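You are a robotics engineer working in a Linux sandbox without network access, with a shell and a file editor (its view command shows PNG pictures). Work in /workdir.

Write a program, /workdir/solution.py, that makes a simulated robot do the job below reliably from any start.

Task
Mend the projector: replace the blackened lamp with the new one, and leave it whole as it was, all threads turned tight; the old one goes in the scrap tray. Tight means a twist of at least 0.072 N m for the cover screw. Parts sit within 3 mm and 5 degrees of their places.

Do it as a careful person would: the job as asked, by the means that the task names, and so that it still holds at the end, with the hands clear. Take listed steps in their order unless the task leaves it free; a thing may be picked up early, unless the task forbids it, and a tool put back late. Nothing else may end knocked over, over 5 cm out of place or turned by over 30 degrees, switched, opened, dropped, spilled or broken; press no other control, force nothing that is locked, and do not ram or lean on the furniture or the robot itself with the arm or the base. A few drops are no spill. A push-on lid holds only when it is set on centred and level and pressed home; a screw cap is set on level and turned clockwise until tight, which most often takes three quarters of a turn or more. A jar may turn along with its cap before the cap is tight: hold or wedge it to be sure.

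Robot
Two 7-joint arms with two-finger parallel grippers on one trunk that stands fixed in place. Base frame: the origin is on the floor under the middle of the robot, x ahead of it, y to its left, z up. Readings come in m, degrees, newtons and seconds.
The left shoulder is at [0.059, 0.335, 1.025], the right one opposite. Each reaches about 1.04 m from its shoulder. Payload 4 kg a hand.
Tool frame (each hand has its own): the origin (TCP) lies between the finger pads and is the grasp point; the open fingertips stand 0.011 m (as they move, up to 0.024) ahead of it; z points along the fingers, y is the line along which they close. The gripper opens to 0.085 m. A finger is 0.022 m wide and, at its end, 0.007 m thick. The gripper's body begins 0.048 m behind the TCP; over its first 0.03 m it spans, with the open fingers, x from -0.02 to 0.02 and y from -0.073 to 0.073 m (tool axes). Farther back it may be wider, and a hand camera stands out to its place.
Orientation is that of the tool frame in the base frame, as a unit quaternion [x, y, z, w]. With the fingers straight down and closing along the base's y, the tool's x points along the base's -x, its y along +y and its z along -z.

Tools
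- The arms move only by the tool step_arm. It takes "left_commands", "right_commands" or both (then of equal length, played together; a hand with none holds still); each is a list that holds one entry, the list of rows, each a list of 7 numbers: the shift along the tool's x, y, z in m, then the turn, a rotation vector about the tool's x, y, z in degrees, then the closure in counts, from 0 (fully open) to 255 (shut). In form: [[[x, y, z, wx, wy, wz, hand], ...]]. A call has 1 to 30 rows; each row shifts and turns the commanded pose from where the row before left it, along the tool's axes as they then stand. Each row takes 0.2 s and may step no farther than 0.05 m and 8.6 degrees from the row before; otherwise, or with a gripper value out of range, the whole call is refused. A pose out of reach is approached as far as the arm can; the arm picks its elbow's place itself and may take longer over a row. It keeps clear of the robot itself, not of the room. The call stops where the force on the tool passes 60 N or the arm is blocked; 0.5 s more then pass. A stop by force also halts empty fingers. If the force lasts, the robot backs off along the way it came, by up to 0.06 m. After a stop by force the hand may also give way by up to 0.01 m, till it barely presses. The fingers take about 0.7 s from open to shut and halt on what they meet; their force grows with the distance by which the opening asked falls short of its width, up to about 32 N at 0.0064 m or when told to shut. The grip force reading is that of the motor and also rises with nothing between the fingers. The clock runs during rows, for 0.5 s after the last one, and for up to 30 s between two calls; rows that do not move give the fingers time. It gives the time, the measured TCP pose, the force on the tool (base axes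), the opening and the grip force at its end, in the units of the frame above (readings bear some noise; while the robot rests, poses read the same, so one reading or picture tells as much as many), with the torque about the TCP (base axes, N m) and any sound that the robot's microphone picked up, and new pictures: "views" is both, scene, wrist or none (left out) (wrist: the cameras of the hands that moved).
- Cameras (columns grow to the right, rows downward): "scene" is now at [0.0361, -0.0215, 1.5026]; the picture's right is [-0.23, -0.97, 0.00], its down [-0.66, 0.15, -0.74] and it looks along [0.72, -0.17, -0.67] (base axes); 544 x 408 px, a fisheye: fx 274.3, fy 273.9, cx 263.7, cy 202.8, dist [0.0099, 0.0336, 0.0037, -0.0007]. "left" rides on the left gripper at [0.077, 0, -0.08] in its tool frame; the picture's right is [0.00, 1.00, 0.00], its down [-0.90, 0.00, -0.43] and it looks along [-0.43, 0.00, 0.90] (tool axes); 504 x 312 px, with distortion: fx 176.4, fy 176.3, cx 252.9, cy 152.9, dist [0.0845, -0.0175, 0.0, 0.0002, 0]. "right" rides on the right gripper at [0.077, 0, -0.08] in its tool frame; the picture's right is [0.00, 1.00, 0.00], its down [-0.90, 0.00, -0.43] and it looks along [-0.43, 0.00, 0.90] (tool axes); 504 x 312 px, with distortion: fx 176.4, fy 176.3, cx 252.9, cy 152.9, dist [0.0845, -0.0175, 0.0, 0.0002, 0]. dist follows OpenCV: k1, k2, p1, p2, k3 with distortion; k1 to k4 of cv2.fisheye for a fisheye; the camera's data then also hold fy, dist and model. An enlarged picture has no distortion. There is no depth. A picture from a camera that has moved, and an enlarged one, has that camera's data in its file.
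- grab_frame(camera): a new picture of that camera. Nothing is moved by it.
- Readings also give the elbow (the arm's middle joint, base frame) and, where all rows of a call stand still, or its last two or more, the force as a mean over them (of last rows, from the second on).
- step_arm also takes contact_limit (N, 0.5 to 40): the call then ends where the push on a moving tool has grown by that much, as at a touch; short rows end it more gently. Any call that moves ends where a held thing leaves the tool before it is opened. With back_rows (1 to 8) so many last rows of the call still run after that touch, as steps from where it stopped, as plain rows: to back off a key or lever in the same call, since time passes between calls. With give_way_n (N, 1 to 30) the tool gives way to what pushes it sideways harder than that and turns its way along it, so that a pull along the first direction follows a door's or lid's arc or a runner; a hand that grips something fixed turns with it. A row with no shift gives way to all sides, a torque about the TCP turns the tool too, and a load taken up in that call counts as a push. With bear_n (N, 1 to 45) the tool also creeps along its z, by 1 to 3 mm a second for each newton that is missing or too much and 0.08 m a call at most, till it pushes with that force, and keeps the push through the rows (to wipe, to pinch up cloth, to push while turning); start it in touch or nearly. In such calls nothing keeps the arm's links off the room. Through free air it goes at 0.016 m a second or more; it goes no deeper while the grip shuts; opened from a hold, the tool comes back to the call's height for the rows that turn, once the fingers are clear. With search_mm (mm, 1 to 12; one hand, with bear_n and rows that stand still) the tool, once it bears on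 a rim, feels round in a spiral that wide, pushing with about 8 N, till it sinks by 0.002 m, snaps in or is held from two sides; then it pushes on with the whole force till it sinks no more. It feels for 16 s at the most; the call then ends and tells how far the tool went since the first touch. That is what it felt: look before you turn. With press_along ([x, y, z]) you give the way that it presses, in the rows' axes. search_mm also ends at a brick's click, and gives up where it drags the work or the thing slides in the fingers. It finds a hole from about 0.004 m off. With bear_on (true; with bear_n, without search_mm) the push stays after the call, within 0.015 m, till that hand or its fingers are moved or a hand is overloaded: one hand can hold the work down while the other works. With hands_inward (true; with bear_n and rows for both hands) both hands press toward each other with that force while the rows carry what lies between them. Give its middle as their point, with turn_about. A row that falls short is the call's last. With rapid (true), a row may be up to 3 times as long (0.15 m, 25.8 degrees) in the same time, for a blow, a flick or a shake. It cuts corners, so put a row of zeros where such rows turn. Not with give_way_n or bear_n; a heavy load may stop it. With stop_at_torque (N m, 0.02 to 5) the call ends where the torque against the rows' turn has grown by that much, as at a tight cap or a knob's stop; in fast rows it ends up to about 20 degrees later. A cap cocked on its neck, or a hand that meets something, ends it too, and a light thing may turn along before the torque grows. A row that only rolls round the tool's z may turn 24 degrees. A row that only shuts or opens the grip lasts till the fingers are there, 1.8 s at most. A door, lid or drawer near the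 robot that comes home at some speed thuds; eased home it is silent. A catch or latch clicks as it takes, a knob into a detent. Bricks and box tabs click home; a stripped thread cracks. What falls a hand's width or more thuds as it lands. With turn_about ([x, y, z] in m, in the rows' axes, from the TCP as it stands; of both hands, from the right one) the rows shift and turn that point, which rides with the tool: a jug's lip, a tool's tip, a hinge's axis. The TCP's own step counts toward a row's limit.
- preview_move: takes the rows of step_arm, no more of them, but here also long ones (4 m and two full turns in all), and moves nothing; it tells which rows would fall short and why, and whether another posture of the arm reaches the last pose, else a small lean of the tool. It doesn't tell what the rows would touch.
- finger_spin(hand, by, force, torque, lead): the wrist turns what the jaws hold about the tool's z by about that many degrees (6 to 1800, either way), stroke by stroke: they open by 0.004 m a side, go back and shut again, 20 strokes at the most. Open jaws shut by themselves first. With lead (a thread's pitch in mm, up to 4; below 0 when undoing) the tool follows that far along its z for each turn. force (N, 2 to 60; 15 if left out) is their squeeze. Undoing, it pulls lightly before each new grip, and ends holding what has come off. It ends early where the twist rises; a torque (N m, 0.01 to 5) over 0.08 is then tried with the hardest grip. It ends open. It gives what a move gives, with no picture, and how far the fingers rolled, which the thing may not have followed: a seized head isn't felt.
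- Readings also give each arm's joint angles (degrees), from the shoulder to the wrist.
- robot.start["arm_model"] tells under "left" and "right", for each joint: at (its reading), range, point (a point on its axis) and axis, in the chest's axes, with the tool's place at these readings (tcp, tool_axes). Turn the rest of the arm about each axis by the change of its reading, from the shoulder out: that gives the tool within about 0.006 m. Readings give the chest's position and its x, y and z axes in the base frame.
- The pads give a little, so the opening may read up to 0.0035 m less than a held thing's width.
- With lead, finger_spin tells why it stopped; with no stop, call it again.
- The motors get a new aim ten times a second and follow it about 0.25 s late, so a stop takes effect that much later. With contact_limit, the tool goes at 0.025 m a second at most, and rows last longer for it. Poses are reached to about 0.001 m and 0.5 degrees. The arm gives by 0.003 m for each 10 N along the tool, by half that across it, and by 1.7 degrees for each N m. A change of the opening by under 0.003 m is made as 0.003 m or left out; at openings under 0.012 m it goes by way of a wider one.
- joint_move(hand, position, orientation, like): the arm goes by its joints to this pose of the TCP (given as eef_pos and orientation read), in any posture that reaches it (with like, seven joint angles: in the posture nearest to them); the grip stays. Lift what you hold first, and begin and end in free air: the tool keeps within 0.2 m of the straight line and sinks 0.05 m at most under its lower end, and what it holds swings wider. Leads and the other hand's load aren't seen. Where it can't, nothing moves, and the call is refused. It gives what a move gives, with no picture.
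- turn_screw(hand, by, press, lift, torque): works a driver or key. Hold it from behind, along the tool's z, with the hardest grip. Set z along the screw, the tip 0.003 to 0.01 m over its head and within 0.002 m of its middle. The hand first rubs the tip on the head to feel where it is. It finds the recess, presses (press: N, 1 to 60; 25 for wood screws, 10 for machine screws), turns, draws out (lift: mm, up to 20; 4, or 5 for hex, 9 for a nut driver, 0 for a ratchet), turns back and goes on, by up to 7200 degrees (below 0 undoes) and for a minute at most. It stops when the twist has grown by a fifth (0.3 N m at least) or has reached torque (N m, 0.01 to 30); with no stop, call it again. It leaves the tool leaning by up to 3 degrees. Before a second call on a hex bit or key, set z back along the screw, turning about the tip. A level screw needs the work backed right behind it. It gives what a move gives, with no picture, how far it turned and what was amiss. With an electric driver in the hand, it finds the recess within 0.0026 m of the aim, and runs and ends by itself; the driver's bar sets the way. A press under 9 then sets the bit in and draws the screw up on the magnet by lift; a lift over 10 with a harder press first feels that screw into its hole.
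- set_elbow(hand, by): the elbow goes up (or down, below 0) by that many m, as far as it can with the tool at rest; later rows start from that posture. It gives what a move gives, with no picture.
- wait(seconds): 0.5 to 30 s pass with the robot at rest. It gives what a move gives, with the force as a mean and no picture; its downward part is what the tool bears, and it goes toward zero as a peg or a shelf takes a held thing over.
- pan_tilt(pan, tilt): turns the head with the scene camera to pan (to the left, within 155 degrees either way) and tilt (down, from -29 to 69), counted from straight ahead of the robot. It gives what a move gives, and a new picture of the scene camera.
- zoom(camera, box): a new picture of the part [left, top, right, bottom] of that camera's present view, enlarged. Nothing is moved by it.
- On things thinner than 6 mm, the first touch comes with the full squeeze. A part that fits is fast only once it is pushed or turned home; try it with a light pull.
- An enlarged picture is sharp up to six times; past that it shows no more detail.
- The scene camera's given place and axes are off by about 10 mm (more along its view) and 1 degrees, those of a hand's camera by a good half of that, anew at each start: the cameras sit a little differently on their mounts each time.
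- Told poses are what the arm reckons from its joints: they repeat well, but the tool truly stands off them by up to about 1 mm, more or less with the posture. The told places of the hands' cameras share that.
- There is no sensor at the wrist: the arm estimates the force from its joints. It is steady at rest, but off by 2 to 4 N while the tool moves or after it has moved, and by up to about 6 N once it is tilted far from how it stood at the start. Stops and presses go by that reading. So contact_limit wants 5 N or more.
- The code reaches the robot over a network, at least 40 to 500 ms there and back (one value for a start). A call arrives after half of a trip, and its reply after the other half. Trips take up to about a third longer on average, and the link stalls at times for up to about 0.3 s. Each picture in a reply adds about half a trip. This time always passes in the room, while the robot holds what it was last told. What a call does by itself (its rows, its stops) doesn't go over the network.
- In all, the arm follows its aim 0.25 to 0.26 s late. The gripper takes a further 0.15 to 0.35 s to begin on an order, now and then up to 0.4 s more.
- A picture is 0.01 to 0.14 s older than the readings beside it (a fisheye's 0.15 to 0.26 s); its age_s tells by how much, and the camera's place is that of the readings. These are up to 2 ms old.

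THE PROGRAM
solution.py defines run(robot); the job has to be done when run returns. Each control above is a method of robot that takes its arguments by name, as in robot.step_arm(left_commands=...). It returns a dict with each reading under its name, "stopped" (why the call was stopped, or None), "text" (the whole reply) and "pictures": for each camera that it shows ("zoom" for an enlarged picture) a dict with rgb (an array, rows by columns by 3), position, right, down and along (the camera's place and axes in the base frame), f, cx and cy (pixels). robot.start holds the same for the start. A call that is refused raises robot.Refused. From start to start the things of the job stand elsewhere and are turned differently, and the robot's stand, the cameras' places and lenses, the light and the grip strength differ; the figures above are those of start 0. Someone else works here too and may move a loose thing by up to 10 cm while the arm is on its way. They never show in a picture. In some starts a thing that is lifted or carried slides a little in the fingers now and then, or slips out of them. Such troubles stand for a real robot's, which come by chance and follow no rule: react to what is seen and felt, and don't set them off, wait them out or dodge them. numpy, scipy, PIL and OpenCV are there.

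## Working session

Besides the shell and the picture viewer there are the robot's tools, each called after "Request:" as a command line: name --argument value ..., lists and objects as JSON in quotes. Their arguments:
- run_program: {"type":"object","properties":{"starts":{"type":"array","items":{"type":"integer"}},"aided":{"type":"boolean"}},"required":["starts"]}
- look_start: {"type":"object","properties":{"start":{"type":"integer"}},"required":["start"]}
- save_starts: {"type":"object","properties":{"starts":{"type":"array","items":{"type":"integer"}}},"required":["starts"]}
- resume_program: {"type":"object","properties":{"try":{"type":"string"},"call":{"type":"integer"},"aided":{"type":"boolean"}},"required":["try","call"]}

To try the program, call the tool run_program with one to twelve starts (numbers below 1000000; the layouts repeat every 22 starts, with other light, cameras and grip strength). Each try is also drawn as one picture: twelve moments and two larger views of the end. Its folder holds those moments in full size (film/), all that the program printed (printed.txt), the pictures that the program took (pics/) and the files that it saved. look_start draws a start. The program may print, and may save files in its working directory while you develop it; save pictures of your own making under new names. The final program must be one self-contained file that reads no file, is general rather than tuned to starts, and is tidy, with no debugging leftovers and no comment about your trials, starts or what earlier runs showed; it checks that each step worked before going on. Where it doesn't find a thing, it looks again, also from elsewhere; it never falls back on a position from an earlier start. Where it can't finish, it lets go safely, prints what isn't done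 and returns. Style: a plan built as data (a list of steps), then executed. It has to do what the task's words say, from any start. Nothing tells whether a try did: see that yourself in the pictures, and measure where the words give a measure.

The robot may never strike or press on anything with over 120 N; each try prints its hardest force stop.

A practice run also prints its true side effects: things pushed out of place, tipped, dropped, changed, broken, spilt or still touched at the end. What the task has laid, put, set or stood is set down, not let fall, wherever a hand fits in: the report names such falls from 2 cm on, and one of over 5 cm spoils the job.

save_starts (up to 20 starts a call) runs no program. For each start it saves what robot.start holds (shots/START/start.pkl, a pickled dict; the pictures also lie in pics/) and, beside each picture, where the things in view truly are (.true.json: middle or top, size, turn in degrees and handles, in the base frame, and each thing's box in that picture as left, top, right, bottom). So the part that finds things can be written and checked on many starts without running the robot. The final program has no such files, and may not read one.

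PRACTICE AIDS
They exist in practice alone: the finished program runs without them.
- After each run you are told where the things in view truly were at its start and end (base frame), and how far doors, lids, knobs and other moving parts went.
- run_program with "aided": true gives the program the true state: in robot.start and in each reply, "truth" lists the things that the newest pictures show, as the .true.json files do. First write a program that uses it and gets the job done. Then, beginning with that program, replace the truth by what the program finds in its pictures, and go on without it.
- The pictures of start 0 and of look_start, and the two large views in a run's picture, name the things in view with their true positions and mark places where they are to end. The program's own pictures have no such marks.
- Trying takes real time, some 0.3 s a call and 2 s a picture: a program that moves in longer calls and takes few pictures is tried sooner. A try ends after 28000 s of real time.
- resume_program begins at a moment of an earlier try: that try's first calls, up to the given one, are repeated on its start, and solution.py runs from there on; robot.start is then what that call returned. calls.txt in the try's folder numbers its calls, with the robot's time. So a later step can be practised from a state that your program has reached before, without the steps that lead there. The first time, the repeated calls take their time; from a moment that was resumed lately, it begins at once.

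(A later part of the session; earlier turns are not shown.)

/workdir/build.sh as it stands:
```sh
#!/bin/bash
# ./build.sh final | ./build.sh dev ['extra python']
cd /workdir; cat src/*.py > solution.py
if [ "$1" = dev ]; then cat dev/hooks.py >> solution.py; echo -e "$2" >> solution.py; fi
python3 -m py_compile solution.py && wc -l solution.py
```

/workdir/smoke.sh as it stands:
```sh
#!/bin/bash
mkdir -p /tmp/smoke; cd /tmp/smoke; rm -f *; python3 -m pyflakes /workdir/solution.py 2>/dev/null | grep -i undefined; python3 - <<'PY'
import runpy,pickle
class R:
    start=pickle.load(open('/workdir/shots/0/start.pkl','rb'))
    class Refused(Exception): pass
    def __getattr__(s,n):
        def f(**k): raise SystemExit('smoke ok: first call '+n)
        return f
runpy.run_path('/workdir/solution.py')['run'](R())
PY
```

```bash
cd /workdir && sed -n 1,330p src/50_job.py
```

```text
# ---------------------------------------------------------------------------------------------------- the job

LOOSEN, TIGHTEN = 1, -1  # the way a screw turns, seen from above
# The driver is set on a little short of a screw's slots, and turned into them and on.  A part of that turn is enough
# to free a tight screw, and to take a snug one well past the twist asked for.
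LEAD, PLAY, FULL_TURN, ENOUGH_TURN = 15, 6, 45, 24
IN_THE_RECESS = 0.0027  # the driver's tip is then less than this over the cover
SEATED_HEIGHT = 0.004  # of a screw's head over the cover, as the fingers feel it
STROKE, RISE_PER_STROKE = 270, 0.000525  # with the fingers
UPRIGHT_REACH, LONGEST_SLIDE = 0.665, 0.15  # from a shoulder to a screw; of the projector on the table
SAFE_INSIDE = 0.56  # from the robot: that is well inside the table's near edge
# Where a screw or the driver's tip is tried, in millimetres from where its hole was seen, till it goes in.
TRIALS = [0 * X] + [apply(turn(angle * Z), radius * X) for radius, angles in (
    (1.8, (0, 180, 60, 240, 120, 300)), (3.1, range(30, 360, 60))) for angle in angles]
# The driver can only be picked up from the side.  With its tip on a bare spot of the board it is then swivelled in
# the fingers, till it points nearly along them and its bit still shows to the camera.
RESTING_SLANT, WORKING_SLANT, WORKING_SLANTS = 70, -2, (-11.5, 2)
SWIVEL_LEAN = 12  # leaning so, the driver swivels under the downward push alone, and its tip does not skid
STEEPEST_TILT = 73  # of the hand meanwhile: beyond that, its camera would meet the board
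TIP_UP = resting(0.047, ALL_ROUND, 112)  # how it is laid down when it has swung too far back
SWIVEL_SPOTS = MM * np.array([(x, -135, -12) for x in (-175, -125, -75, -25)])


def slant_of(grip):
    """How far the held driver points away from the fingers' direction, towards the hand's camera."""
    return np.degrees(np.arctan2(-grip[0, 2], -grip[2, 2]))


def swivelled(grip, by):
    return turned_about(grip, (fingertips_ahead(BY_HANDLE.width) - PAD_DEPTH) * Z, by * Y)


def standing(grip, point, heading):
    """The pose of a hand whose driver stands upright on the point, with the camera towards the heading."""
    hand = pointing(heading, 0, 180)
    hand = turn(swing_between(hand[:3, :3] @ grip[:3, 2], Z)) @ hand
    return shifted(hand, point - apply(hand, grip[:3, 3]))


def short_of(hand):
    """Where the hand has a clear look at a screw's place, before it goes there."""
    return shifted(hand, 0.03 * (Z - unit(hand[:3, 0] * [1, 1, 0])))


class Job(Bench):
    def __init__(self, robot):
        super().__init__(robot)
        self.slid = np.zeros(3)  # how far the projector has been slid

    def hole_of(self, screw):
        return screw.hole.mouth[:3, 3]

    def nearest_arm(self, point):
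        return min(self.arms, key=lambda arm: level_distance(point, arm.shoulder))

    # The steps of the plan.

    def get_ready(self):
        self.withdraw()
        for arm in self.arms:
            elsewhere = self.lookouts(arm)
            while not arm.calibrate():
                if not elsewhere:
                    raise Trouble(f"the {arm.name} camera does not show its fingers clearly")
                self.go(arm, elsewhere.pop(0))

    def survey(self):
        self.mind_the_leaflet()
        self.search(self.projector)
        self.make_way()
        self.head.calibrate(self.marks(self.projector, False), self.projector.pose)
        self.mind_the_leaflet()
        for part in (self.tray, self.driver, self.new_lamp, self.pegs):
            self.search(part)

    def bring_projector_near(self):
        """A screw can only be turned from straight above: slide the projector if one is too far out for that."""
        def reach(pull):
            return max(level_distance(self.hole_of(screw) + pull, shoulder) for screw in self.screws)

        def option(pull):
            room = min(clearance(self.projector.boxes(shifted(self.projector.pose, share * pull)), obstacles)
                       for share in (0.5, 1))
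            return Option(np.linalg.norm(pull) - room if room > 0.004 else np.inf, pose=pull)

        shoulder = self.nearest_arm(self.pegs.centre).shoulder  # of the arm that gets at the driver
        if reach(0) > UPRIGHT_REACH + 0.012:
            obstacles = np.vstack([self.obstacles(self.projector, *self.fitted), [apply(self.pegs.pose, BOARD[0].box)]])
            pulls = [pull for pull in spots_round(0, LONGEST_SLIDE, 0.01).reshape(-1, 3) if reach(pull) < UPRIGHT_REACH]
            self.slide_projector(cheapest(map(option, pulls), "no room to slide the projector").pose)

    def slide_projector_back(self):
        if np.linalg.norm(self.slid) > 0.035:
            self.slide_projector(-self.slid)

    def stand_ready(self, name):
        """See to it that the part stands upright, where a hand can take it to its seat."""
        part = getattr(self, name)
        for _ in range(4):
            self.find(part)
            upright = is_upright(part.origin if self.holder(part) else part.pose)
            if upright and self.can_carry(part, self.projector, self.seats(part)):
                return
            self.move_to_free_spot(part)
        raise Trouble(f"the {part.name} cannot be stood up within reach")

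    def drive_screws(self, way):
        """Turn both screws with the driver, till their slots are seen to have gone round far enough."""
        lag = 0  # of the bit's blades behind the fingers, if they have the handle by its corners
        for screw in [screw for screw in self.screws if not self.is_driven(screw, way)]:
            for _ in range(4):
                self.drive(self.ready_driver(), screw, way, lag)
                if self.is_driven(screw, way):
                    break
                lag += FULL_TURN - PLAY - way * screw.driven
            else:
                raise Trouble("the driver does not turn the screw")

    def undo_screw(self, number):
        height = 0
        for _ in range(4):
            strokes = max(round((THREAD_LENGTH - height) / RISE_PER_STROKE), 1) + 1
            height, kept_hold = self.spin(self.screws[number], LOOSEN, strokes)
            if (kept_hold and height > 0.85 * THREAD_LENGTH) or height < -THREAD_LENGTH:
                return
        raise Trouble("the screw does not come up")

    def park_screw(self, number):
        screw = self.screws[number]
        try:
            self.move_screw(screw, screw.peg)
        except HeldFast:
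            self.recover()
            self.spin(screw, LOOSEN, 4)
            raise

    def set_aside(self, name):
        part = getattr(self, name)
        self.find(part)
        if self.holder(part) or level_distance(part.centre, self.projector.pose[:3, 3]) < 0.05:
            yaws = yaw_of(self.projector.pose) + np.array([0, 30, -30, 60, -60])
            self.carry(part, None, self.free_places(part, part.stances[0], yaws))

    def scrap_old_lamp(self):
        lamp, spots = self.old_lamp, [0 * X, 0.025 * X, -0.025 * X]
        self.find(lamp)
        if not self.is_in_tray(lamp):
            standing = is_upright(lamp.origin if self.holder(lamp) else lamp.pose)
            self.carry(lamp, self.tray, lamp.places(spots, lamp.stances[0 if standing else 1], ALL_ROUND))
        if not self.is_in_tray(lamp):
            raise Trouble("the blackened lamp is not in the tray")

    def fit_part(self, name):
        part = getattr(self, name)
        if part not in self.fitted:
            self.stand_ready(name)
            self.carry(part, self.projector, self.seats(part))

    def run_screw_in(self, number):
        """Put the screw in its hole and spin it in, till it is down and the fingers slip on it."""
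        screw = self.screws[number]
        self.move_screw(screw, screw.hole)
        for strokes in (7, 3, 3, 3):
            height = self.spin(screw, TIGHTEN, strokes)[0]
            self.check_socket(self.look_into(screw.hole), screw)
            if height < 0.0008:
                before = self.slots_of(screw)
                kept_hold = self.spin(screw, TIGHTEN, 1, 45)[1]
                if kept_hold and abs(wrapped(self.slots_of(screw) - before, 90)) < 12:
                    return
        raise Trouble("the screw does not go down")

    def withdraw(self):
        for arm in self.arms:
            self.rest(arm)
        self.at_work = None

    def put_away(self):
        self.put_driver_back()
        for arm in self.arms:
            if arm.held in self.screws:
                self.move_screw(arm.held, arm.held.peg)
            elif arm.held:
                self.move_to_free_spot(arm.held)

    def empty_hands(self):
        """The last resort: lower what is held over where it came from, and let go."""
        for arm in self.arms:
            if arm.held:
                way_back = apply(arm.held.origin - arm.pose @ arm.grip, arm.held.middle) * [1, 1, 0]
                self.go(arm, arm.drawn_in(shifted(arm.pose, way_back)))
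                if arm.touch_down(arm.pose[2, 3] - self.table):
                    self.let_go(arm)

    # The loose parts.

    def mind_the_leaflet(self):
        """Note where the leaflet stands, if there is one: it is in the way, and it has pictures of the parts."""
        self.leaflet.pose = None
        match = best(self.sight(self.leaflet, next(self.overviews())))
        if match.score > SURE_MATCH:
            self.leaflet.pose = match.pose

    def slide_projector(self, by):
        """Hold it by its screwed-on cover, and move it along the table."""
        arm, hold = self.seize(self.cover, None, [], [self.nearest_arm(self.cover.centre - self.slid)])
        start = arm.pose
        arm.feel_to(shifted(start, by), 0.004, 25)
        moved = (arm.pose - start)[:3, 3] * [1, 1, 0]
        self.slid += moved
        self.note(self.projector, shifted(self.projector.pose, moved))
        arm.release(hold)
        self.confirm(arm, self.projector)
        if distance(moved, by) > 0.01:
            raise Trouble("the projector does not slide")

    def seats(self, part):
        return [turn(yaw * Z) for yaw in ([0] if part is self.cover else ALL_ROUND)]

    def is_in_tray(self, part):
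        return part.pose is not None and all(abs(apply(inverse(self.tray.pose), part.centre)) < (0.06, 0.04, 0.04))

    def move_to_free_spot(self, part):
        """Stand the part on a free spot; if no grip allows that, lay it there so that the next grip will."""
        def upright(place):
            return part.places([[*apply(place, part.middle)[:2], self.table]], part.stances[0], EVERY_WAY)

        places = self.free_places(part, part.stances[0], EVERY_WAY)
        if self.can_carry(part, None, places):
            self.carry(part, None, places)
        else:
            self.carry(part, None, self.halfway_places(part, part.stances[-1], upright))

    def halfway_places(self, part, stance, goals, let_go_in=None):
        """Free places to lay the part, from which a new grip can take it on; goals gives the poses to go on to.
        It may be let go in another stance, from which it topples into the first."""
        change = inverse(stance.pose) @ (let_go_in or stance).pose
        onward = [(self.choose_grasp(part, place, None, goals(place)).cost, place @ change)
                  for place in self.free_places(part, stance, EVERY_WAY)]
        for most in (2, 4, 8, 16):
            places = [place for cost, place in onward if cost < most]
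            if self.can_carry(part, None, places):
                break
        return places

    # The screwdriver.

    def take_driver(self):
        """Pick it up with the arm that works the screws; first move it, or the new lamp, if that grip has no room."""
        def is_handy(pose):
            return self.choose_grasp(driver, pose, None, [pose], [arm]).hold is BY_HANDLE

        driver, arm = self.driver, self.nearest_arm(self.pegs.centre)
        if arm.held is not driver or arm.hold is not BY_HANDLE:
            self.find(driver)
            if not self.holder(driver):
                self.find(self.new_lamp)
                handle = apply(driver.pose, BY_HANDLE.height * Z)
                if self.holder(self.new_lamp) or level_distance(self.new_lamp.centre, handle) < 0.08:
                    self.move_to_free_spot(self.new_lamp)
            if self.holder(driver) or not is_handy(driver.pose):
                self.carry(driver, None, list(filter(is_handy, self.free_places(driver, driver.stances[0], EVERY_WAY))))
            self.take(driver, None, [], [arm])
        if arm.hold is not BY_HANDLE:
            raise Trouble("the screwdriver lies awkwardly")
        return arm

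    def ready_driver(self):
        """Get the driver into a hand, pointing along its fingers, and return the arm."""
        arm = self.take_driver()
        for _ in range(4):
            arm.check_grip()
            if WORKING_SLANTS[0] < slant_of(arm.grip) < WORKING_SLANTS[1]:
                return arm
            self.swivel_driver(arm, WORKING_SLANT)
        raise Trouble("the screwdriver does not swivel in the fingers")

    def swivel_driver(self, arm, slant):
        """Press the driver's tip on the board, and swing the hand about the handle till it has that slant."""
        def hands(spot, heading, veer, count):
            for share in np.linspace(0, 1, count):
                grip = swivelled(arm.grip, share * by)
                hand = standing(grip, spot, heading + share * veer)
                lean = min(-np.sign(by) * SWIVEL_LEAN, STEEPEST_TILT - slant_of(grip))
                yield turned_about(hand, spot, -lean * hand[:3, 1])

        def option(way):
            efforts = (self.effort(arm, hand, arm.hold.width, obstacles, rise=0.02) for hand in hands(*way, 3))
            return Option(sum(efforts) + abs(way[2]) / 40, arm, way)

        by, obstacles = slant - slant_of(arm.grip), self.obstacles()
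        ways = product(apply(self.pegs.pose, SWIVEL_SPOTS), ALL_ROUND, (0, 40, -40, 80, -80))
        way = cheapest(map(option, ways), "no room to swivel the screwdriver").pose
        course = list(hands(*way, 5 * int(abs(by) / 15) + 6))
        self.go(arm, shifted(course[0], 0.02 * Z))
        arm.check_grip()
        if abs(slant_of(arm.grip) + by - slant) > 6:
            return
        force = arm.lift + 0.6 * arm.squeeze
        if not arm.touch_down(0.045):
            raise Trouble("the screwdriver's tip does not meet the board")
        arm.play(arm.still() * 4, **arm.pressing(force - arm.lift))
        for first in range(0, len(course) - 1, 5):
            sunk = (arm.pose - course[first])[2, 3] * Z
            arm.play(arm.rows(shifted(hand, sunk) for hand in course[first + 1:first + 6]),
                     **arm.pressing(force - arm.lift))
        arm.grip = swivelled(arm.grip, by)
        arm.move(shifted(arm.pose, 0.03 * Z))

    def driver_is_back(self):
        driver = self.driver
        self.find(driver)
        return driver.home is None or (
            not self.holder(driver) and distance(driver.centre, apply(driver.home, driver.middle)) < 0.025
            and angle_between(driver.pose[:3, 2], driver.home[:3, 2]) < 18)

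    def put_driver_back(self):
        """Lay it where it was found; if it has swung in the fingers, one end may have to touch down first."""
        driver, home = self.driver, self.driver.home
        for _ in range(5):
            if self.driver_is_back():
                return
            arm, shaft = self.holder(driver), apply(home, 0.03 * Z)
            places = [turned_about(home, shaft, tilt * unit(np.cross(home[:3, 2], Z))) for tilt in (0, 6, -6, 12, 18)]
            if arm:
                arm.check_grip()
            if self.can_carry(driver, None, places):
                self.carry(driver, None, places)
```

```bash
cd /workdir && sed -n 331,645p src/50_job.py; cat src/60_plan.py; cat dev/hooks.py
```

```text
            elif arm and arm.hold is BY_HANDLE and slant_of(arm.grip) < RESTING_SLANT - 8:
                self.swivel_driver(arm, RESTING_SLANT)
            else:
                let_go_in = TIP_UP if arm and slant_of(arm.grip) > 105 else None
                self.carry(driver, None, self.halfway_places(driver, driver.stances[0], lambda _: places, let_go_in))
        raise Trouble("the screwdriver does not get back to its place")

    def find_tip(self, arm, screw, heading):
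        """Rest the tip on the cover beside the screw to feel its height, and look exactly where it is.
        Tells whether it shows."""
        spot = apply(self.projector.pose, screw.hole.offset[:3, 3] * [1, 0.1, 1])
        arm.move(standing(arm.grip, spot + 0.008 * Z, heading))
        if not arm.touch_down(0.02, 5):
            raise Trouble("the screwdriver's tip does not meet the cover")
        pose = arm.pose @ arm.grip
        pose[2, 3] = spot[2]
        match = self.see(arm, BIT, pose, reach=0.005)
        arm.grip = inverse(arm.pose) @ (match.pose if match.score > FAIR_MATCH else pose)
        arm.move(shifted(arm.pose, 0.01 * Z))
        return match.score > FAIR_MATCH

    def find_recess(self, arm, mouth):
        """Lower the tip on the screw over that mouth, till it sinks in.  Returns the options that keep it pressed."""
        for trial in TRIALS[:1] + TRIALS:
            for height in (0.011, 0.008, 0.006):
                arm.move(arm.bringing(mouth + MM * trial + height * Z))
            pressing = arm.pressing(10)
            arm.feel_to(arm.bringing(mouth + MM * trial - 0.002 * Z), MM, 5)
            arm.play(arm.still() * 3, **pressing)
            if (arm.pose @ arm.grip)[2, 3] - mouth[2] < IN_THE_RECESS:
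                return pressing
            arm.move(shifted(arm.pose, 0.01 * Z))
        raise Trouble("the screwdriver's tip does not find the recess")

    def drive(self, arm, screw, way, lag):
        """Set the upright driver into the screw, and turn it."""
        def plan():
            easiest = arm.bearing_to(self.hole_of(screw)) - angle / 2
            heading = easiest + wrapped(yaw_of(self.projector.pose) + screw.slots + way * (lag - LEAD) - easiest, 90)
            return Option(0, arm, standing(arm.grip, self.hole_of(screw) + 0.025 * Z, heading))

        angle = way * (LEAD + FULL_TURN) - screw.driven
        hand = self.approach(self.projector, plan, lambda option: option.pose).pose
        arm.check_grip()
        if not self.find_tip(arm, screw, bearing(hand[:3, 0])) and slant_of(arm.grip) < -6:
            self.swivel_driver(arm, 0)
            raise Trouble("the screwdriver's handle hides its tip")
        pressing = self.find_recess(arm, self.hole_of(screw))
        tip = apply(arm.pose, arm.grip[:3, 3])
        arm.play(arm.rows(arc(arm.pose, tip, angle, 2.5)), **pressing)
        arm.play(arm.rows(arc(arm.pose, tip, -way * 5, 2.5)))
        arm.feel_to(shifted(arm.pose, 0.012 * Z), 0.002, 30)
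        arm.move(shifted(arm.pose, 0.02 * Z))

    # The screws.

    def see(self, arm, shapes, pose, turns=(0,), reach=0.003):
        """The match for something as small as a screw's head, within reach of the pose."""
        slack = freedom((1, 1, 0), (0, 0, 4 if len(turns) > 1 else 0))
        return locate(arm.look(pose[:3, 3], 0.01), shapes, [pose @ turn(angle * Z) for angle in turns], reach,
                      lambda _: slack)

    def look_into(self, socket, outlook=FROM_ABOVE):
        """Take a hand's camera over the socket, and return the arm."""
        def plan():
            return self.viewpoint(socket.thing, socket.thing.pose, socket.mouth[:3, 3], *outlook)

        return self.approach(socket.thing, plan, lambda option: option.pose).arm

    def check_socket(self, arm, screw):
        """Look whether the screw stands upright in its socket, and exactly where."""
        match = self.see(arm, HEAD_TOP, screw.pose)
        if match.score < CLEAR_MATCH:
            screw.lost_at, screw.socket, screw.pose = screw.centre, None, None
            raise Trouble("the screw is not in its hole")
        screw.pose = match.pose

    def find_screw(self, screw):
        """A screw that has got lost may have dropped into one of its sockets, or anywhere round about."""
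        for socket in (screw.hole, screw.peg):
            if screw.pose is None and not self.holder(screw):
                if level_distance(socket.mouth[:3, 3], screw.lost_at) < 0.03:
                    match = self.see(self.look_into(socket), HEAD_TOP, socket.thing.pose @ socket.places[0])
                    if match.score > CLEAR_MATCH:
                        screw.socket, screw.pose = socket, match.pose
        if screw.pose is None and not self.holder(screw):
            if not self.verify(screw, next(self.specks_near(screw), [])):
                self.move_driver_from(screw.lost_at, 0.13)
                self.search(screw)

    def move_driver_from(self, point, radius):
        """Lay the driver elsewhere if it is within radius of the point, and tell whether that was done."""
        driver = self.driver
        self.find(driver)
        if not self.holder(driver) and level_distance(driver.centre, point) > radius:
            return False
        places = [place for place in self.free_places(driver, driver.stances[0], EVERY_WAY)
                  if level_distance(apply(place, driver.middle), point) > 0.14]
        if not self.can_carry(driver, None, places):
            return False
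        self.carry(driver, None, places)
        return True

    def nudge_screw(self, screw):
        """Push the screw along with the shut fingertips, to where they have room to grip it."""
        def options(arm, heading, sign, tilt, aside):
            hand = turn(swing_between(-Z, pointing(arm.bearing_to(spot), tilt)[:3, 2])) @ pointing(heading)
            along = sign * unit(hand[:3, 1] * [1, 1, 0])
            hand = shifted(hand, spot - 0.018 * along + apply(hand, [aside, 0, -fingertips_ahead(0)]))
            for push in np.outer(np.arange(0, 0.11, 0.012), along):
                cost = self.effort(arm, shifted(hand, push + BY_HEAD.touch * Z), 0, obstacles, MM)
                if cost == np.inf or self.floor_under(spot + 1.2 * push)[2] != spot[2]:
                    return
                room = clearance(screw.boxes(shifted(screw.pose, push - 0.005 * along)), obstacles)
                if push @ along > 0.02 and level_distance(spot + push, 0) > min(level_distance(spot, 0), SAFE_INSIDE):
                    yield Option(cost + 20 * push @ along + 300 * (ROOMY - room + abs(aside)), arm, (hand, push))

        spot, obstacles = self.floor_under(screw.centre), self.obstacles_at(screw, screw.pose)
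        ways = product(self.arms, yaw_of(self.pegs.pose) + np.array(ALL_ROUND), (1, -1), (0, 10),
                       MM * np.array([0, 5, -5, 8, -8, 11, -11]))
        _, arm, (hand, push), _ = cheapest((one for way in ways for one in options(*way)), "no way to get at the screw")
        self.go(arm, shifted(hand, 0.045 * Z))
        arm.open_to(0)
        arm.feel_to(shifted(hand, 0.018 * Z))
        arm.settle(shifted(hand, 0.015 * Z))
        if not arm.touch_down(0.02) or not arm.is_at(hand, 0.006, 3):
            raise Trouble("the fingertips do not come down beside the screw")
        screw.lost_at, screw.pose = screw.centre + push, None
        arm.move(shifted(arm.pose, 0.002 * Z))
        arm.feel_to(shifted(arm.pose, push), 0.002)
        arm.feel_to(shifted(arm.pose, 0.045 * Z - 0.004 * unit(push)))
        arm.open_to(FULL_OPENING)

    def take_screw(self, screw, anchor, places):
        """Pinch the screw by its head, unless it is in a hand already, and return the arm."""
        def plan():
            return cheapest([self.choose_grasp(screw, screw.pose, anchor, places)],
                            "no hand can take the screw to its place")

        if self.holder(screw):
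            return self.holder(screw)
        socket = screw.socket
        _, arm, grasp, _ = self.approach(socket.thing if socket else screw, plan, lambda at: short_of(at.pose))
        if socket:
            expected = screw.centre
            self.check_socket(arm, screw)
            grasp = shifted(grasp, screw.centre - expected)
        # The height is felt: beside the screw, or on its head where a peg is too narrow for the open fingers.
        felt = HEAD_HEIGHT if socket is screw.peg else -SHANK_LENGTH * (not socket and is_upright(screw.pose))
        arm.open_to(BY_HEAD.opening * (felt <= 0))
        arm.move(shifted(grasp, 0.015 * Z))
        arm.settle(shifted(grasp, 0.009 * Z))
        if not arm.touch_down(0.025) or not arm.is_at(shifted(grasp, felt * Z), 0.003, 3):
            raise Trouble("the fingertips do not come down at the screw")
        higher = (arm.pose - grasp)[2, 3] - felt
        if felt > 0:
            arm.move(shifted(arm.pose, 0.003 * Z))
            arm.open_to(BY_HEAD.opening + 0.002)
        if felt:
            arm.settle(shifted(grasp, (higher + 0.4 * MM) * Z))
        arm.open_to(0)
        if not 0.006 < arm.opening < BY_HEAD.opening - 0.002:
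            raise Trouble("the fingers did not get the screw")
        grasp, grip = arm.pose, screw.grip_in(arm.pose, shifted(screw.pose, higher * Z))
        if socket is screw.hole:
            self.note_table(self.table + higher)
        arm.held, arm.hold, arm.grip = screw, BY_HEAD, shifted(grip, -grip[1, 3] * Y)
        screw.origin, screw.pose, screw.socket = screw.pose, None, None
        if arm.feel_to(shifted(grasp, 0.012 * (Z + screw.origin[:3, 2] * [1, 1, 0])), 0.002, 8):
            arm.held, screw.pose, screw.socket = None, screw.origin, socket
            arm.feel_to(grasp)
            raise HeldFast("the screw is still held fast")
        return arm

    def let_screw_go(self, arm):
        """Open the fingers, and draw back to where the camera sees the place."""
        hand, screw = arm.pose, arm.give_up()
        arm.open_to(BY_HEAD.opening + 0.002)
        arm.feel_to(shifted(hand, 0.01 * Z), 0.002)
        arm.move(short_of(hand))
        arm.open_to(FULL_OPENING)
        return screw

    def insert_screw(self, arm, socket):
        """Lower the held screw into the socket; where it meets the rim, try a little to the side."""
        def plan():
            return cheapest([self.choose_place(arm, arm.held, BY_HEAD, arm.grip, socket.thing, socket.places)],
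                            "no way to bring the screw to its place")

        place = self.approach(socket.thing, plan, lambda option: short_of(option.pose @ inverse(arm.grip))).pose
        mouth = self.see(arm, MOUTH, socket.mouth)
        if mouth.score > SURE_MATCH:
            place = shifted(place, (mouth.pose - socket.mouth)[:3, 3])
        hand = shifted(place @ inverse(arm.grip), (0.009 - socket.rise) * Z)
        arm.move(shifted(hand, 0.006 * Z))
        for trial in TRIALS:
            arm.settle(shifted(hand, MM * apply(turn(bearing(hand[:3, 0]) * Z), trial)))
            arm.touch_down(0.018)
            if arm.height_over(place) + socket.rise < 0.0044:
                break
            arm.move(shifted(arm.pose, 0.004 * Z))
        else:
            raise Trouble("the screw does not go into its hole")
        self.let_screw_go(arm).socket = socket
        self.confirm(arm, socket.thing)

    def lay_screw(self, screw):
        """Lay the screw down anew, so that the next grip can stand it in its peg."""
        goals = [self.pegs.pose @ place for place in screw.peg.places]
        on_its_head = screw.is_round(screw.origin if self.holder(screw) else screw.pose)
        places = self.halfway_places(screw, screw.ON_ITS_SIDE, lambda _: goals, screw.TOPPLING if on_its_head else None)
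        if not self.can_carry(screw, None, places):
            places = self.free_places(screw, screw.ON_ITS_HEAD if on_its_head else screw.ON_ITS_SIDE, EVERY_WAY)
        arm = self.take_screw(screw, None, places)
        place = cheapest([self.choose_place(arm, screw, BY_HEAD, arm.grip, None, places)], "no place for the screw")
        self.go(arm, shifted(place.pose @ inverse(arm.grip), 0.025 * Z))
        if not arm.touch_down(0.05):
            self.bad_spots.append(place.pose[:3, 3])
            raise Trouble("the screw does not rest on the table")
        self.let_screw_go(arm)

    def move_screw(self, screw, goal):
        """Bring the screw into the goal socket.  One that has fallen over is first stood in its peg."""
        for _ in range(9):
            self.find_screw(screw)
            if screw.socket is goal:
                return
            socket = goal if is_upright(screw.origin if self.holder(screw) else screw.pose) else screw.peg
            try:
                if screw.socket or self.can_carry(screw, socket.thing, socket.places):
                    self.insert_screw(self.take_screw(screw, socket.thing, socket.places), socket)
                    self.check_socket(self.at_work, screw)
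                elif self.holder(screw) or self.can_carry(screw, None, [screw.pose]):
                    self.lay_screw(screw)
                elif not self.move_driver_from(screw.centre, 0.07):
                    self.nudge_screw(screw)
            except Trouble:
                if screw.pose is not None and not screw.socket and screw.clarity < SURE_MATCH:
                    self.false_screws.append(screw.pose)
                    screw.pose = None
                raise
        raise Trouble("the screw cannot be stood up")

    def slots_of(self, screw):
        """Look into the screw's head, aslant if it glares from above, and return the bearing of its slots."""
        matches = []
        for outlook in (FROM_ABOVE, *ASLANT):
            if best(matches).score < CLEAR_MATCH:
                arm = self.look_into(screw.hole, outlook)
                head = self.see(arm, HEAD_TOP, screw.hole.mouth).pose
                matches.append(self.see(arm, CROSS, head, range(0, 90, 6), 0.0005))
        if best(matches).score < FAIR_MATCH:
            raise Trouble("the slots of the screw cannot be made out")
        return yaw_of(inverse(self.projector.pose) @ best(matches).pose)

    def is_driven(self, screw, way):
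        """Look how far the screw has been turned since the fingers last spun it, and tell whether that is enough."""
        if way * screw.driven < ENOUGH_TURN:
            before, screw.slots = screw.slots, self.slots_of(screw)
            if before is not None:
                screw.driven += way * (wrapped(way * (screw.slots - before) - 30, 90) + 30)
        return way * screw.driven >= ENOUGH_TURN

    def spin(self, screw, way, strokes, angle=STROKE):
        """Turn the screw with the fingertips.  Returns its height over its seat, and whether they kept hold of it."""
        def plan():
            hole, options = self.hole_of(screw), []
            for arm, tilt in product(self.arms, np.arange(0, 12, 0.5)):
                hand = pointing(arm.bearing_to(hole), tilt, 180)
                hand = shifted(hand, hole - fingertips_ahead(0) * hand[:3, 2])
< truncated lines 271-391 >
... raise
            STATE['calls']+=1; STATE['t']=r.get('t',STATE['t'])
            if 't' in r and 'left_eef_pos' in r: STATE['last']=r
            if r.get('truth'):
                STATE['truth']={}
                for t in r['truth']:
                    if 'centre' in t: STATE['truth'].setdefault(t['name'],[]).append(t)
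            if n=='step_arm':
                h='left' if 'left_commands' in k else 'right'
                ex=' | '.join(l for l in r['text'].split('\n') if not l.startswith(('left_','right_','t:','chest','head','right joints','left joints','stopped')))
                o={a:b for a,b in k.items() if 'commands' not in a and a!='press_along'}
                if VERBOSE or STATE.get('more',0)>0 or r['stopped'] or ex.strip() or 'bear_n' in k:
                    log('   ',h,len(k[h+'_commands'][0]),o,r[h+'_eef_pos'],'F',r[h+'_contact_force'],'T',r[h+'_ft_torque'][2],'w',r[h+'_gripper_width'],'g',r[h+'_grip_force'],'j',[round(a) for a in r[h+'_joint angles']],(r['stopped'] or '')[:70],ex[:200])
            if n=='step_arm': STATE['more']=2 if 'bear_n' in k and len(k[h+'_commands'][0])>10 else STATE.get('more',0)-1
            if n=='joint_move': log('    JOINT_MOVE',r[k['hand']+'_joint angles'])
            if n=='set_elbow': log('    ELBOW',STATE['j'][k['hand']],r[k['hand']+'_joint angles'],r['stopped'])
            if 'left_joint angles' in r: STATE['j']={h:r[h+'_joint angles'] for h in('left','right')}
            if n=='step_arm' and h+'_elbow' in r:
                sh=np.array([.059,.335*(1 if h=='left' else -1),1.025]); w=np.array(r[h+'_eef_pos'])-.3095*Rotation.from_quat(r[h+'_orientation']).as_matrix()[:,2]-sh
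                off=float((np.array(r[h+'_elbow'])-sh)@unit(np.cross(Z,w)))*np.sign(sh[1]); STATE['elb']=max(STATE.get('elb',0),off); STATE['ely']=max(STATE.get('ely',0),r[h+'_elbow'][1]*np.sign(sh[1]))
            if n=='preview_move': log('    preview',r['text'][:120])
            if n=='zoom': STATE['pic']=r['pictures']['zoom']
            return r
        return g
VERBOSE=False
TN={'projector':('projector',(-.0595,0,.0028)),'new lamp':('lamp',(0,0,.0285)),'blackened lamp':('blackened lamp',(0,0,.0285)),'scrap tray':('scrap tray',(0,0,.0125)),'screwdriver':('stubby screwdriver',(-.0028,0,.0477)),'heat shield':('heat shield',(0,0,.033)),'cover':('lamp cover',(0,0,.0358))}
def versus(part,pose):
    if pose is not None and part.name=='pair of pegs' and 'projector board' in STATE['truth']:
        b=STATE['truth']['projector board'][0]; return 'err %s yaw %.1f/%s'%(((pose[:3,3]-apply(frame([*b['centre'][:2],.76])@turn(b['yaw']*Z),[.0722,.085,0]))*1000).round(1),yaw_of(pose),b['yaw'])
    if pose is not None and part.name=='cover screw':
        c=apply(pose,-.00175*Z); return 'tilt %.0f axis %.0f true %s'%(angle_between(pose[:3,2],Z),bearing(pose[:3,2]),[(((c-t['centre'])*1000).round(1).tolist(),t['yaw'],t['tilt']) for t in STATE['truth'].get('cover screw',[]) if t['tilt']>10 or distance(t['centre'],c)<.02])
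    if pose is None or part.name not in TN: return ''
    n,c=TN[part.name]; t=STATE['truth'].get(n)
    if not t: return 'no truth'
    t=t[0]; return 'err %s yaw %.1f/%s tilt %.1f/%s'%(((apply(pose,c)-t['centre'])*1000).round(1),wrapped(yaw_of(pose)),t['yaw'],angle_between(pose[:3,2],Z),t['tilt'])
def keep(view,shapes,pose,tag):
    im=view.raw.copy(); STATE['n']+=1
    if pose is not None:
        for t,_,px,n in outline(view,shapes,pose,5):
            for u in px:
                if abs(u)<3000: cv2.circle(im,(int(round(u.real)),int(round(u.imag))),0,(0,255,0),-1)
    n='v%03d_%s'%(STATE['n'],tag.replace(' ','')); Image.fromarray(im).save(n+'.jpg',quality=90)
    import pickle; pickle.dump(dict(pic=view.pic,hand=view.hand,camera=view.camera,pose=pose,truth=STATE['truth']),open(n+'.pkl','wb')); return n[:4]
_vi=View.__init__
def vi(s,p,h,m): _vi(s,p,h,m); s.raw=p['rgb']; s.pic=p; STATE['view']=s
View.__init__=vi
_loc=locate
def locate(view,shapes,*a):
    m=_loc(view,shapes,*a); STATE['loc']=(view,shapes,m); STATE['locs']=(STATE.get('locs',[])+[STATE['loc']])[-4:]; return m
_fit=fit
def fit(views,*a,**k):
    m=_fit(views,*a,**k); STATE.setdefault('fits',[]).append(m.score); return m
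def wrap(cls,name,after=None,before=None):
    f=getattr(cls,name)
    def g(s,*a,**k):
        if before: before(s,*a)
        r=f(s,*a,**k)
        if after: after(s,r,*a)
        return r
    setattr(cls,name,g)
def a_ex(s,m,arm,part,guess,*a,**k):
    v,sh,_=[l for l in STATE['locs'] if l[2] is m][0]; log('  examine',arm.name,part.name,keep(v,sh,m.pose,part.name),'score %.2f'%m.score,m.pose[:3,3],'d %.2f'%distance(v.eye,m.pose[:3,3]),versus(part,m.pose))
wrap(Bench,'examine',a_ex)
def b_cg(arm): STATE['grip']=arm.grip; STATE['fits']=[]
def a_cg(arm,r):
    v=STATE['view']; D=inverse(STATE['grip'])@arm.grip; p=arm.held
    log('  grip',p.name,keep(v,p.shapes,v.hand@arm.grip,'grip'),'sc %.2f'%max(STATE['fits']),'moved',((arm.grip-STATE['grip'])[:3,3]*1000).round(1),'turn',turn_of(arm.grip@inverse(STATE['grip'])).round(1),'w',arm.opening,'new',versus(p,v.hand@arm.grip))
wrap(Arm,'check_grip',a_cg,b_cg)
wrap(Head,'calibrate',lambda s,r,sh,p:log('  head',keep(STATE['view'],[],None,'head'),(s.mount[:3,3]*1000).round(1),turn_of(s.mount).round(2),'%.2f'%STATE['fits'][-1]))
wrap(Bench,'check_seat',lambda s,r,arm,part:log('  seat',part.name,keep(STATE['view'],part.shapes,part.pose,'seat'),np.round(STATE['fits'][-3:],2),versus(part,part.pose)))
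wrap(Job,'swivel_driver',lambda s,r,arm,sl:log('  swivelled',arm.name,'slant %.1f'%slant_of(arm.grip),'tip',arm.grip[:3,3],'handle',apply(arm.grip,.0775*Z),'w',arm.opening,'g',arm.squeeze))
wrap(Job,'is_driven',lambda s,r,screw,way:log('  DRIVEN',s.screws.index(screw),'%.0f'%screw.driven))
wrap(Job,'ready_driver',lambda s,arm:log('  ready slant %.1f'%slant_of(arm.grip)))
wrap(Arm,'calibrate',lambda s,r:log('  mount',s.name,((inverse(CAMERA_MOUNT)@s.mount)[:3,3]*1000).round(1),turn_of(inverse(CAMERA_MOUNT)@s.mount).round(2),'%.2f'%STATE['fits'][-1]))
_si=sightings
def sightings(views,part,*a):
    t=time.time(); r=_si(views,part,*a); log('  sightings',part.name,'%.1fs'%(time.time()-t),keep(views[-1],part.shapes,r[0].pose if r else None,'wide'),[(round(m.score,2),apply(m.pose,part.middle).round(3).tolist()) for m in r[:3]],versus(part,r[0].pose) if r else ''); return r
def hand(arm,p): return '%s %s tilt %.0f posture %s'%(arm.name,p[:3,3],angle_between(p[:3,2],-Z),np.round(arm.posture(p),3))
_ap=Bench.approach
def ap(s,thing,plan,look):
    def p():
        o=plan(); log('  plan',thing.name,'cost %.1f'%o.cost,hand(o.arm,o.pose if not o.arm.held else o.pose@inverse(o.arm.grip))); return o
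    return _ap(s,thing,p,look)
Bench.approach=ap
wrap(Bench,'take',lambda s,arm,part,*a:log('  taken',part.name,'w',arm.opening,'g',STATE['last'][arm.name+'_grip_force'],'j',STATE['last'][arm.name+'_joint angles']))
wrap(Bench,'free_places',lambda s,r,part,*a:log('  spots',keep(STATE['view'],[],None,'spots'),len(r),list(dict.fromkeys(tuple(apply(p,part.middle)[:2].round(2).tolist()) for p in r))))
wrap(Bench,'push_home',lambda s,r,arm,home,p:log('  home',((arm.pose@arm.grip-home)[:3,3]*1000).round(1)),lambda s,arm,home,p:log('  touched',((arm.pose@arm.grip-home)[:3,3]*1000).round(1),hand(arm,arm.pose)))
def tscrew(job,screw):
    h=job.hole_of(screw); return [(t['yaw'],t['tilt'],t['foot_top_z'][1],((np.array(t['centre'])-h)[:2]*1000).round(1).tolist()) for t in STATE['truth'].get('cover screw',[]) if distance(t['centre'][:2],h[:2])<.02]
def a_sl(s,r,screw):
    v,sh,m=STATE['loc']; log('  slots',s.screws.index(screw),keep(v,sh,m.pose,'slots'),'score %.2f'%m.score,'bearing %.1f'%((r+yaw_of(s.projector.pose))%90),'off',((m.pose[:2,3]-s.hole_of(screw)[:2])*1000).round(1),'true',[t[0]%90 for t in tscrew(s,screw)],tscrew(s,screw))
wrap(Job,'slots_of',a_sl)
wrap(Job,'spin',lambda s,r,screw,way,st,*a:log('  spin',s.screws.index(screw),way,st,a,'height %.1f hold %s'%(r[0]*1000,r[1])))
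def tscrews(at): return [(((np.array(t['centre'])-at)*1000).round(1).tolist(),t['yaw'],t['tilt']) for t in STATE['truth'].get('cover screw',[]) if distance(t['centre'],at)<.03]
def a_sh(s,m,arm,shapes,pose,*a):
    if shapes is CROSS: return
    v,sh,_=STATE['loc']; tag='head' if shapes is HEAD_TOP else 'bit' if shapes is BIT else 'cross' if shapes is CROSS else 'mouth'; log('  '+tag,keep(v,sh,m.pose,tag),'score %.2f'%m.score,'off',((m.pose-pose)[:3,3]*1000).round(1),'true',tscrews(apply(m.pose,-.00175*Z)))
wrap(Job,'see',a_sh)
wrap(Bench,'note_table',None,lambda s,h:log('  table %.4f was %.4f'%(h,s.table)))
wrap(Job,'take_screw',lambda s,arm,*a:log('  pinched w',arm.opening,'g',STATE['last'][arm.name+'_grip_force'],hand(arm,arm.pose)))
_td=Arm.touch_down
def td(arm,*a):
    r=_td(arm,*a); j=STATE['job']
    if isinstance(arm.held,Screw):
        P=arm.pose@arm.grip; log('  screw at',[((P-k.mouth)[:3,3]*1000).round(1).tolist() for k in(arm.held.hole,arm.held.peg) if distance(P[:3,3],k.mouth[:3,3])<.03],'tilt %.1f'%angle_between(P[:3,2],Z))
    return r
Arm.touch_down=td
import pickle,base64,zlib
PARTS=['projector','leaflet','tray','driver','new_lamp','old_lamp','shield','cover','pegs']
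class Pk(pickle.Pickler):
    def persistent_id(s,o):
        j=STATE['job']
        if o is j.arms[0].robot: return 'robot'
        for n in PARTS:
            if o is getattr(j,n): return n
        for i,a in enumerate(j.arms):
            if o is a: return 'arm%d'%i
        for n in list(globals()):
            if n.startswith('BY_') and o is globals()[n]: return n
        for i,c in enumerate(j.screws):
            for k,v in(('',c),('.hole',c.hole),('.peg',c.peg)):
                if o is v: return 'screws[%d]%s'%(i,k)
def snapshot(job,name):
    import io
    d=dict(job={k:v for k,v in vars(job).items() if k not in PARTS+['arms','parts','screws','head']},head=job.head.mount,screws=[{k:v for k,v in vars(s).items() if k in('socket','slots','driven','seated','pose','origin','lost_at')} for s in job.screws],
      arms=[{k:({a:b for a,b in v.items() if a!='rgb'} if k=='lens' else v) for k,v in vars(a).items() if k!='chain'} for a in job.arms],
      parts={n:{k:v for k,v in vars(getattr(job,n)).items() if k in('pose','origin','lost_at','give','home')} for n in PARTS},calls=STATE['calls'],v=1)
    f=io.BytesIO(); Pk(f).dump(d); open('snap_%s_c%d.pkl'%(name,STATE['calls']),'wb').write(f.getvalue())
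def restore(job,blob):
    import io
    class U(pickle.Unpickler):
        def persistent_load(s,n): return job.arms[0].robot if n=='robot' else job.arms[int(n[3])] if n.startswith('arm') else globals()[n] if n.startswith('BY_') else eval('job.'+n,dict(job=job))
    d=U(io.BytesIO(blob)).load(); vars(job).update(d['job']); job.head.mount=d['head']
    for s,v in zip(job.screws,d['screws']): vars(s).update(v)
    for a,v in zip(job.arms,d['arms']): vars(a).update(v)
    for n,v in d['parts'].items(): vars(getattr(job,n)).update(v)
    STATE['calls']=d['calls']
    for c in job.screws:
        if c.socket: c.pose=c.socket.thing.pose@c.socket.places[0]
        elif c.pose is None and not job.holder(c) and d.get('v',0)<1 and globals().get('LOST_IN'): c.lost_at=getattr(c,LOST_IN).mouth[:3,3]
MODEL={'arm_model': {'left': {'at': [-12.52, 21.29, -35.29, 82.82, 12.2, 79.58, 156.92], 'range': [[-175.0, 175.0], [-126.0, 126.0], [-175.0, 175.0], [2.0, 145.0], [-175.0, 175.0], [-117.0, 117.0], [-175.0, 175.0]], 'point': [[0.06, 0.33, -0.1284], [0.0588, 0.3352, 0.0], [0.132, 0.358, 0.196], [0.2043, 0.3688, 0.3934], [0.3908, 0.2824, 0.3577], [0.4866, 0.2414, 0.3389], [0.4869, 0.2407, 0.1715]], 'axis': [[0.0, 0.0, -1.0], [-0.2168, 0.9762, 0.0], [0.3544, 0.0787, 0.9318], [0.3486, 0.9135, -0.2098], [0.9052, -0.3862, -0.1775], [0.3921, 0.9199, -0.0019], [0.0024, -0.003, -1.0]], 'slides': [False, False, False, False, False, False, False], 'tcp': [0.4873, 0.2403, 0.0294], 'tool_axes': [[-1.0, 0.0001, -0.0024], [0.0001, 1.0, -0.0031], [0.0024, -0.003, -1.0]]}, 'right': {'at': [1.68, 16.34, -32.42, 79.4, 8.65, 86.79, 146.54], 'range': [[-175.0, 175.0], [-126.0, 126.0], [-175.0, 175.0], [2.0, 145.0], [-175.0, 175.0], [-117.0, 117.0], [-175.0, 175.0]], 'point': [[0.06, -0.33, -0.1284], [0.0602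, -0.3354, 0.0], [0.1195, -0.34, 0.2019], [0.1752, -0.333, 0.4047], [0.3452, -0.2127, 0.3938], [0.4333, -0.1542, 0.3878], [0.433, -0.154, 0.2203]], 'axis': [[0.0, 0.0, 1.0], [-0.0293, 0.9996, 0.0], [-0.2811, -0.0082, -0.9596], [-0.5389, 0.8287, 0.1508], [-0.8322, -0.5516, 0.0569], [-0.5524, 0.8336, 0.0006], [0.001, 0.0, 1.0]], 'slides': [False, False, False, False, False, False, False], 'tcp': [0.4329, -0.154, 0.0783], 'tool_axes': [[-1.0, -0.0014, 0.001], [-0.0014, 1.0, 0.0], [-0.001, 0.0, -1.0]]}}}
RESUME=None; EXPERIMENT=None
_ji=Job.__init__
def ji(s,robot):
    if RESUME:
        r=robot.pan_tilt(pan=0,tilt=45); r.update(MODEL); r['pictures'].update(left=None,right=None); robot.start=r
    _ji(s,robot); STATE['job']=s
    if RESUME:
        restore(s,zlib.decompress(base64.b64decode(RESUME))); STATE['calls']+=1
        for a in s.arms: a.read(r)
Job.__init__=ji
_run=run
def run(robot):
    global PLAN
    def mk(i,st):
        def act(job,*a):
            log('STEP',i,st.task,'real %.0f'%(time.time()-T0)); snapshot(job,'%02d'%i)
            try: getattr(job,st.action.__name__)(*a)
            except (Trouble,robot.Refused) as e: log('TROUBLE',e,[f.name for f in traceback.extract_tb(e.__traceback__) if f.name!='g'][1:]); snapshot(job,'trouble'); raise
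        return st._replace(action=act)
    PLAN=[mk(i,s) for i,s in enumerate(PLAN) if KEEP(i)]
    try:
        _run(Proxy(robot))
        if EXPERIMENT: EXPERIMENT(STATE['job'])
    except Exception as e: log(traceback.format_exc()); builtins.print('CRASH',repr(e)[:100])
    import resource; log('END elbow out %.2f y %.2f real %.0f rss %.0f'%(STATE.get('elb',0),STATE.get('ely',0),time.time()-T0,resource.getrusage(resource.RUSAGE_SELF).ru_maxrss/1024))
KEEP=lambda i:True
_sp=specks
def specks(view,size):
    r=_sp(view,size); raw=view.raw; view.raw=raw.copy()
    for m,p in r:
        if m: cv2.circle(view.raw,(int(p.real),int(p.imag)),size+3,(0,255,0)); cv2.putText(view.raw,'%.2f'%m,(int(p.real)+size+3,int(p.imag)),0,.4,(255,255,0))
    tr=[view.project(t['centre']) for t in STATE['truth'].get('cover screw',[]) if t['tilt']>10]
    log('  specks',keep(view,[],None,'specks'),size,[round(float(m),2) for m,p in sorted(r,key=lambda x:-x[0])[:5]],'true',[[round(float(m),2) for m,p in r if abs(p-t)<size] for t in tr if view.shows(t)]); return r

_pl=Arm.play
def pl(arm,rows,**o):
    r=_pl(arm,rows,**o); j=STATE['job']
    if arm.held is j.driver and (o or STATE.get('o')):
        tip=apply(arm.pose,arm.grip[:3,3]); hs=[j.hole_of(c)+HEAD_HEIGHT*Z for c in j.screws]; h=min(hs,key=lambda h:distance(h,tip))
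        if distance(h,tip)<.006: log('      tip',((tip-h)*1000).round(1),'heading %.0f'%bearing(arm.pose[:3,0]))
    STATE['o']=o
    return r
Arm.play=pl
```

```bash
cd /workdir && sed -n 592,645p src/50_job.py; cat src/60_plan.py; ./build.sh final; ./smoke.sh
```

```text
        return way * screw.driven >= ENOUGH_TURN

    def spin(self, screw, way, strokes, angle=STROKE):
        """Turn the screw with the fingertips.  Returns its height over its seat, and whether they kept hold of it."""
        def plan():
            hole, options = self.hole_of(screw), []
            for arm, tilt in product(self.arms, np.arange(0, 12, 0.5)):
                hand = pointing(arm.bearing_to(hole), tilt, 180)
                hand = shifted(hand, hole - fingertips_ahead(0) * hand[:3, 2])
                options.append(Option(arm.strain(hand) + arm.strain(shifted(hand, 0.012 * Z)) + 5 * tilt, arm, hand))
            return cheapest(options, "no hand reaches the screw")

        def feel(pose):
            """The height at which the shut fingertips touch something near the pose."""
            arm.open_to(0)
            arm.move(shifted(pose, 0.013 * Z))
            if not arm.touch_down(0.025):
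                raise Trouble("the cover is not where it was seen")
            touched = arm.pose[2, 3]
            arm.move(shifted(pose, 0.013 * Z))
            return touched

        _, arm, hand, _ = self.approach(self.projector, plan, lambda at: at.arm.drawn_in(shifted(at.pose, 0.035 * Z)))
        top = feel(shifted(hand, 0.021 * unit(apply(self.projector.pose, COVER_TOP * Z) - self.hole_of(screw))))
        if abs(top - hand[2, 3]) > 0.003:
            raise Trouble("the cover is not at the height where it was seen")
        arm.move(shifted(hand, 0.013 * Z))
        screw.slots, screw.driven = None, 0
        over_cover = 0.0009 - 0.005 * np.hypot(*hand[:2, 2])
        grasp = shifted(hand, (top + over_cover - hand[2, 3]) * Z) @ turn(way * angle / 2 * Z)
        arm.open_to(0.017)
        arm.roll_to(grasp, way)
        arm.feel_to(shifted(grasp, MM * Z), 0.002)
        arm.settle(grasp)
        for _ in range(strokes):
            arm.open_to(0)
            if arm.opening > 0.003:
                arm.roll_to(grasp @ turn(-way * angle * Z), -way)
            kept_hold = arm.opening > 0.003
            arm.open_to(0.017)
            arm.roll_to(grasp, way)
            if not kept_hold:
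                break
        arm.move(shifted(grasp, 0.012 * Z))
        arm.roll_to(hand, -way)
        height = feel(hand) - top - SEATED_HEIGHT
        arm.move(arm.drawn_in(shifted(hand, 0.035 * Z)))
        arm.open_to(FULL_OPENING)
        return height, kept_hold


# ---------------------------------------------------------------------------------------------------- the plan

Step = namedtuple("Step", "task action arguments")
ATTEMPTS = 6

PLAN = [
    Step("set up the hand cameras", Job.get_ready, ()),
    Step("find the projector, the scrap tray, the screwdriver, the new lamp and the pegs", Job.survey, ()),
    Step("slide the projector within reach", Job.bring_projector_near, ()),
    Step("stand the new lamp within reach", Job.stand_ready, ("new_lamp",)),
    Step("break the cover screws loose", Job.drive_screws, (LOOSEN,)),
    Step("lay the screwdriver down", Job.put_driver_back, ()),
    Step("undo the first screw", Job.undo_screw, (0,)),
    Step("stand the first screw in its peg", Job.park_screw, (0,)),
    Step("undo the second screw", Job.undo_screw, (1,)),
    Step("stand the second screw in its peg", Job.park_screw, (1,)),
    Step("take the cover off", Job.set_aside, ("cover",)),
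    Step("take the heat shield off", Job.set_aside, ("shield",)),
    Step("put the blackened lamp in the scrap tray", Job.scrap_old_lamp, ()),
    Step("fit the new lamp", Job.fit_part, ("new_lamp",)),
    Step("put the heat shield back", Job.fit_part, ("shield",)),
    Step("put the cover back", Job.fit_part, ("cover",)),
    Step("put the first screw back and run it in", Job.run_screw_in, (0,)),
    Step("put the second screw back and run it in", Job.run_screw_in, (1,)),
    Step("tighten the cover screws", Job.drive_screws, (TIGHTEN,)),
    Step("put the screwdriver back", Job.put_driver_back, ()),
    Step("slide the projector back to its place", Job.slide_projector_back, ()),
    Step("take the hands clear", Job.withdraw, ()),
]

RETREAT = [
    Step("lift the hands", Job.recover, ()),
    Step("put away what is held", Job.put_away, ()),
    Step("empty the hands", Job.empty_hands, ()),
    Step("take the hands clear", Job.withdraw, ()),
]


def perform(job, step, refused):
    """Carry the step out, beginning it anew after a mishap, and tell whether it got done."""
    trouble = None
    for _ in range(ATTEMPTS):
        try:
            if trouble:
                job.recover()
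            step.action(job, *step.arguments)
            return True
        except (Trouble, refused) as mishap:
            trouble = mishap
    print(f"Could not {step.task}: {trouble}.")
    return False


def run(robot):
    job = Job(robot)
    for number, step in enumerate(PLAN):
        if not perform(job, step, robot.Refused):
            for measure in RETREAT:
                perform(job, measure, robot.Refused)
            print("Not done: " + "; ".join(left.task for left in PLAN[number:-1]) + ".")
            return
    print("The projector is mended.")
2223 solution.py
smoke ok: first call step_arm
```

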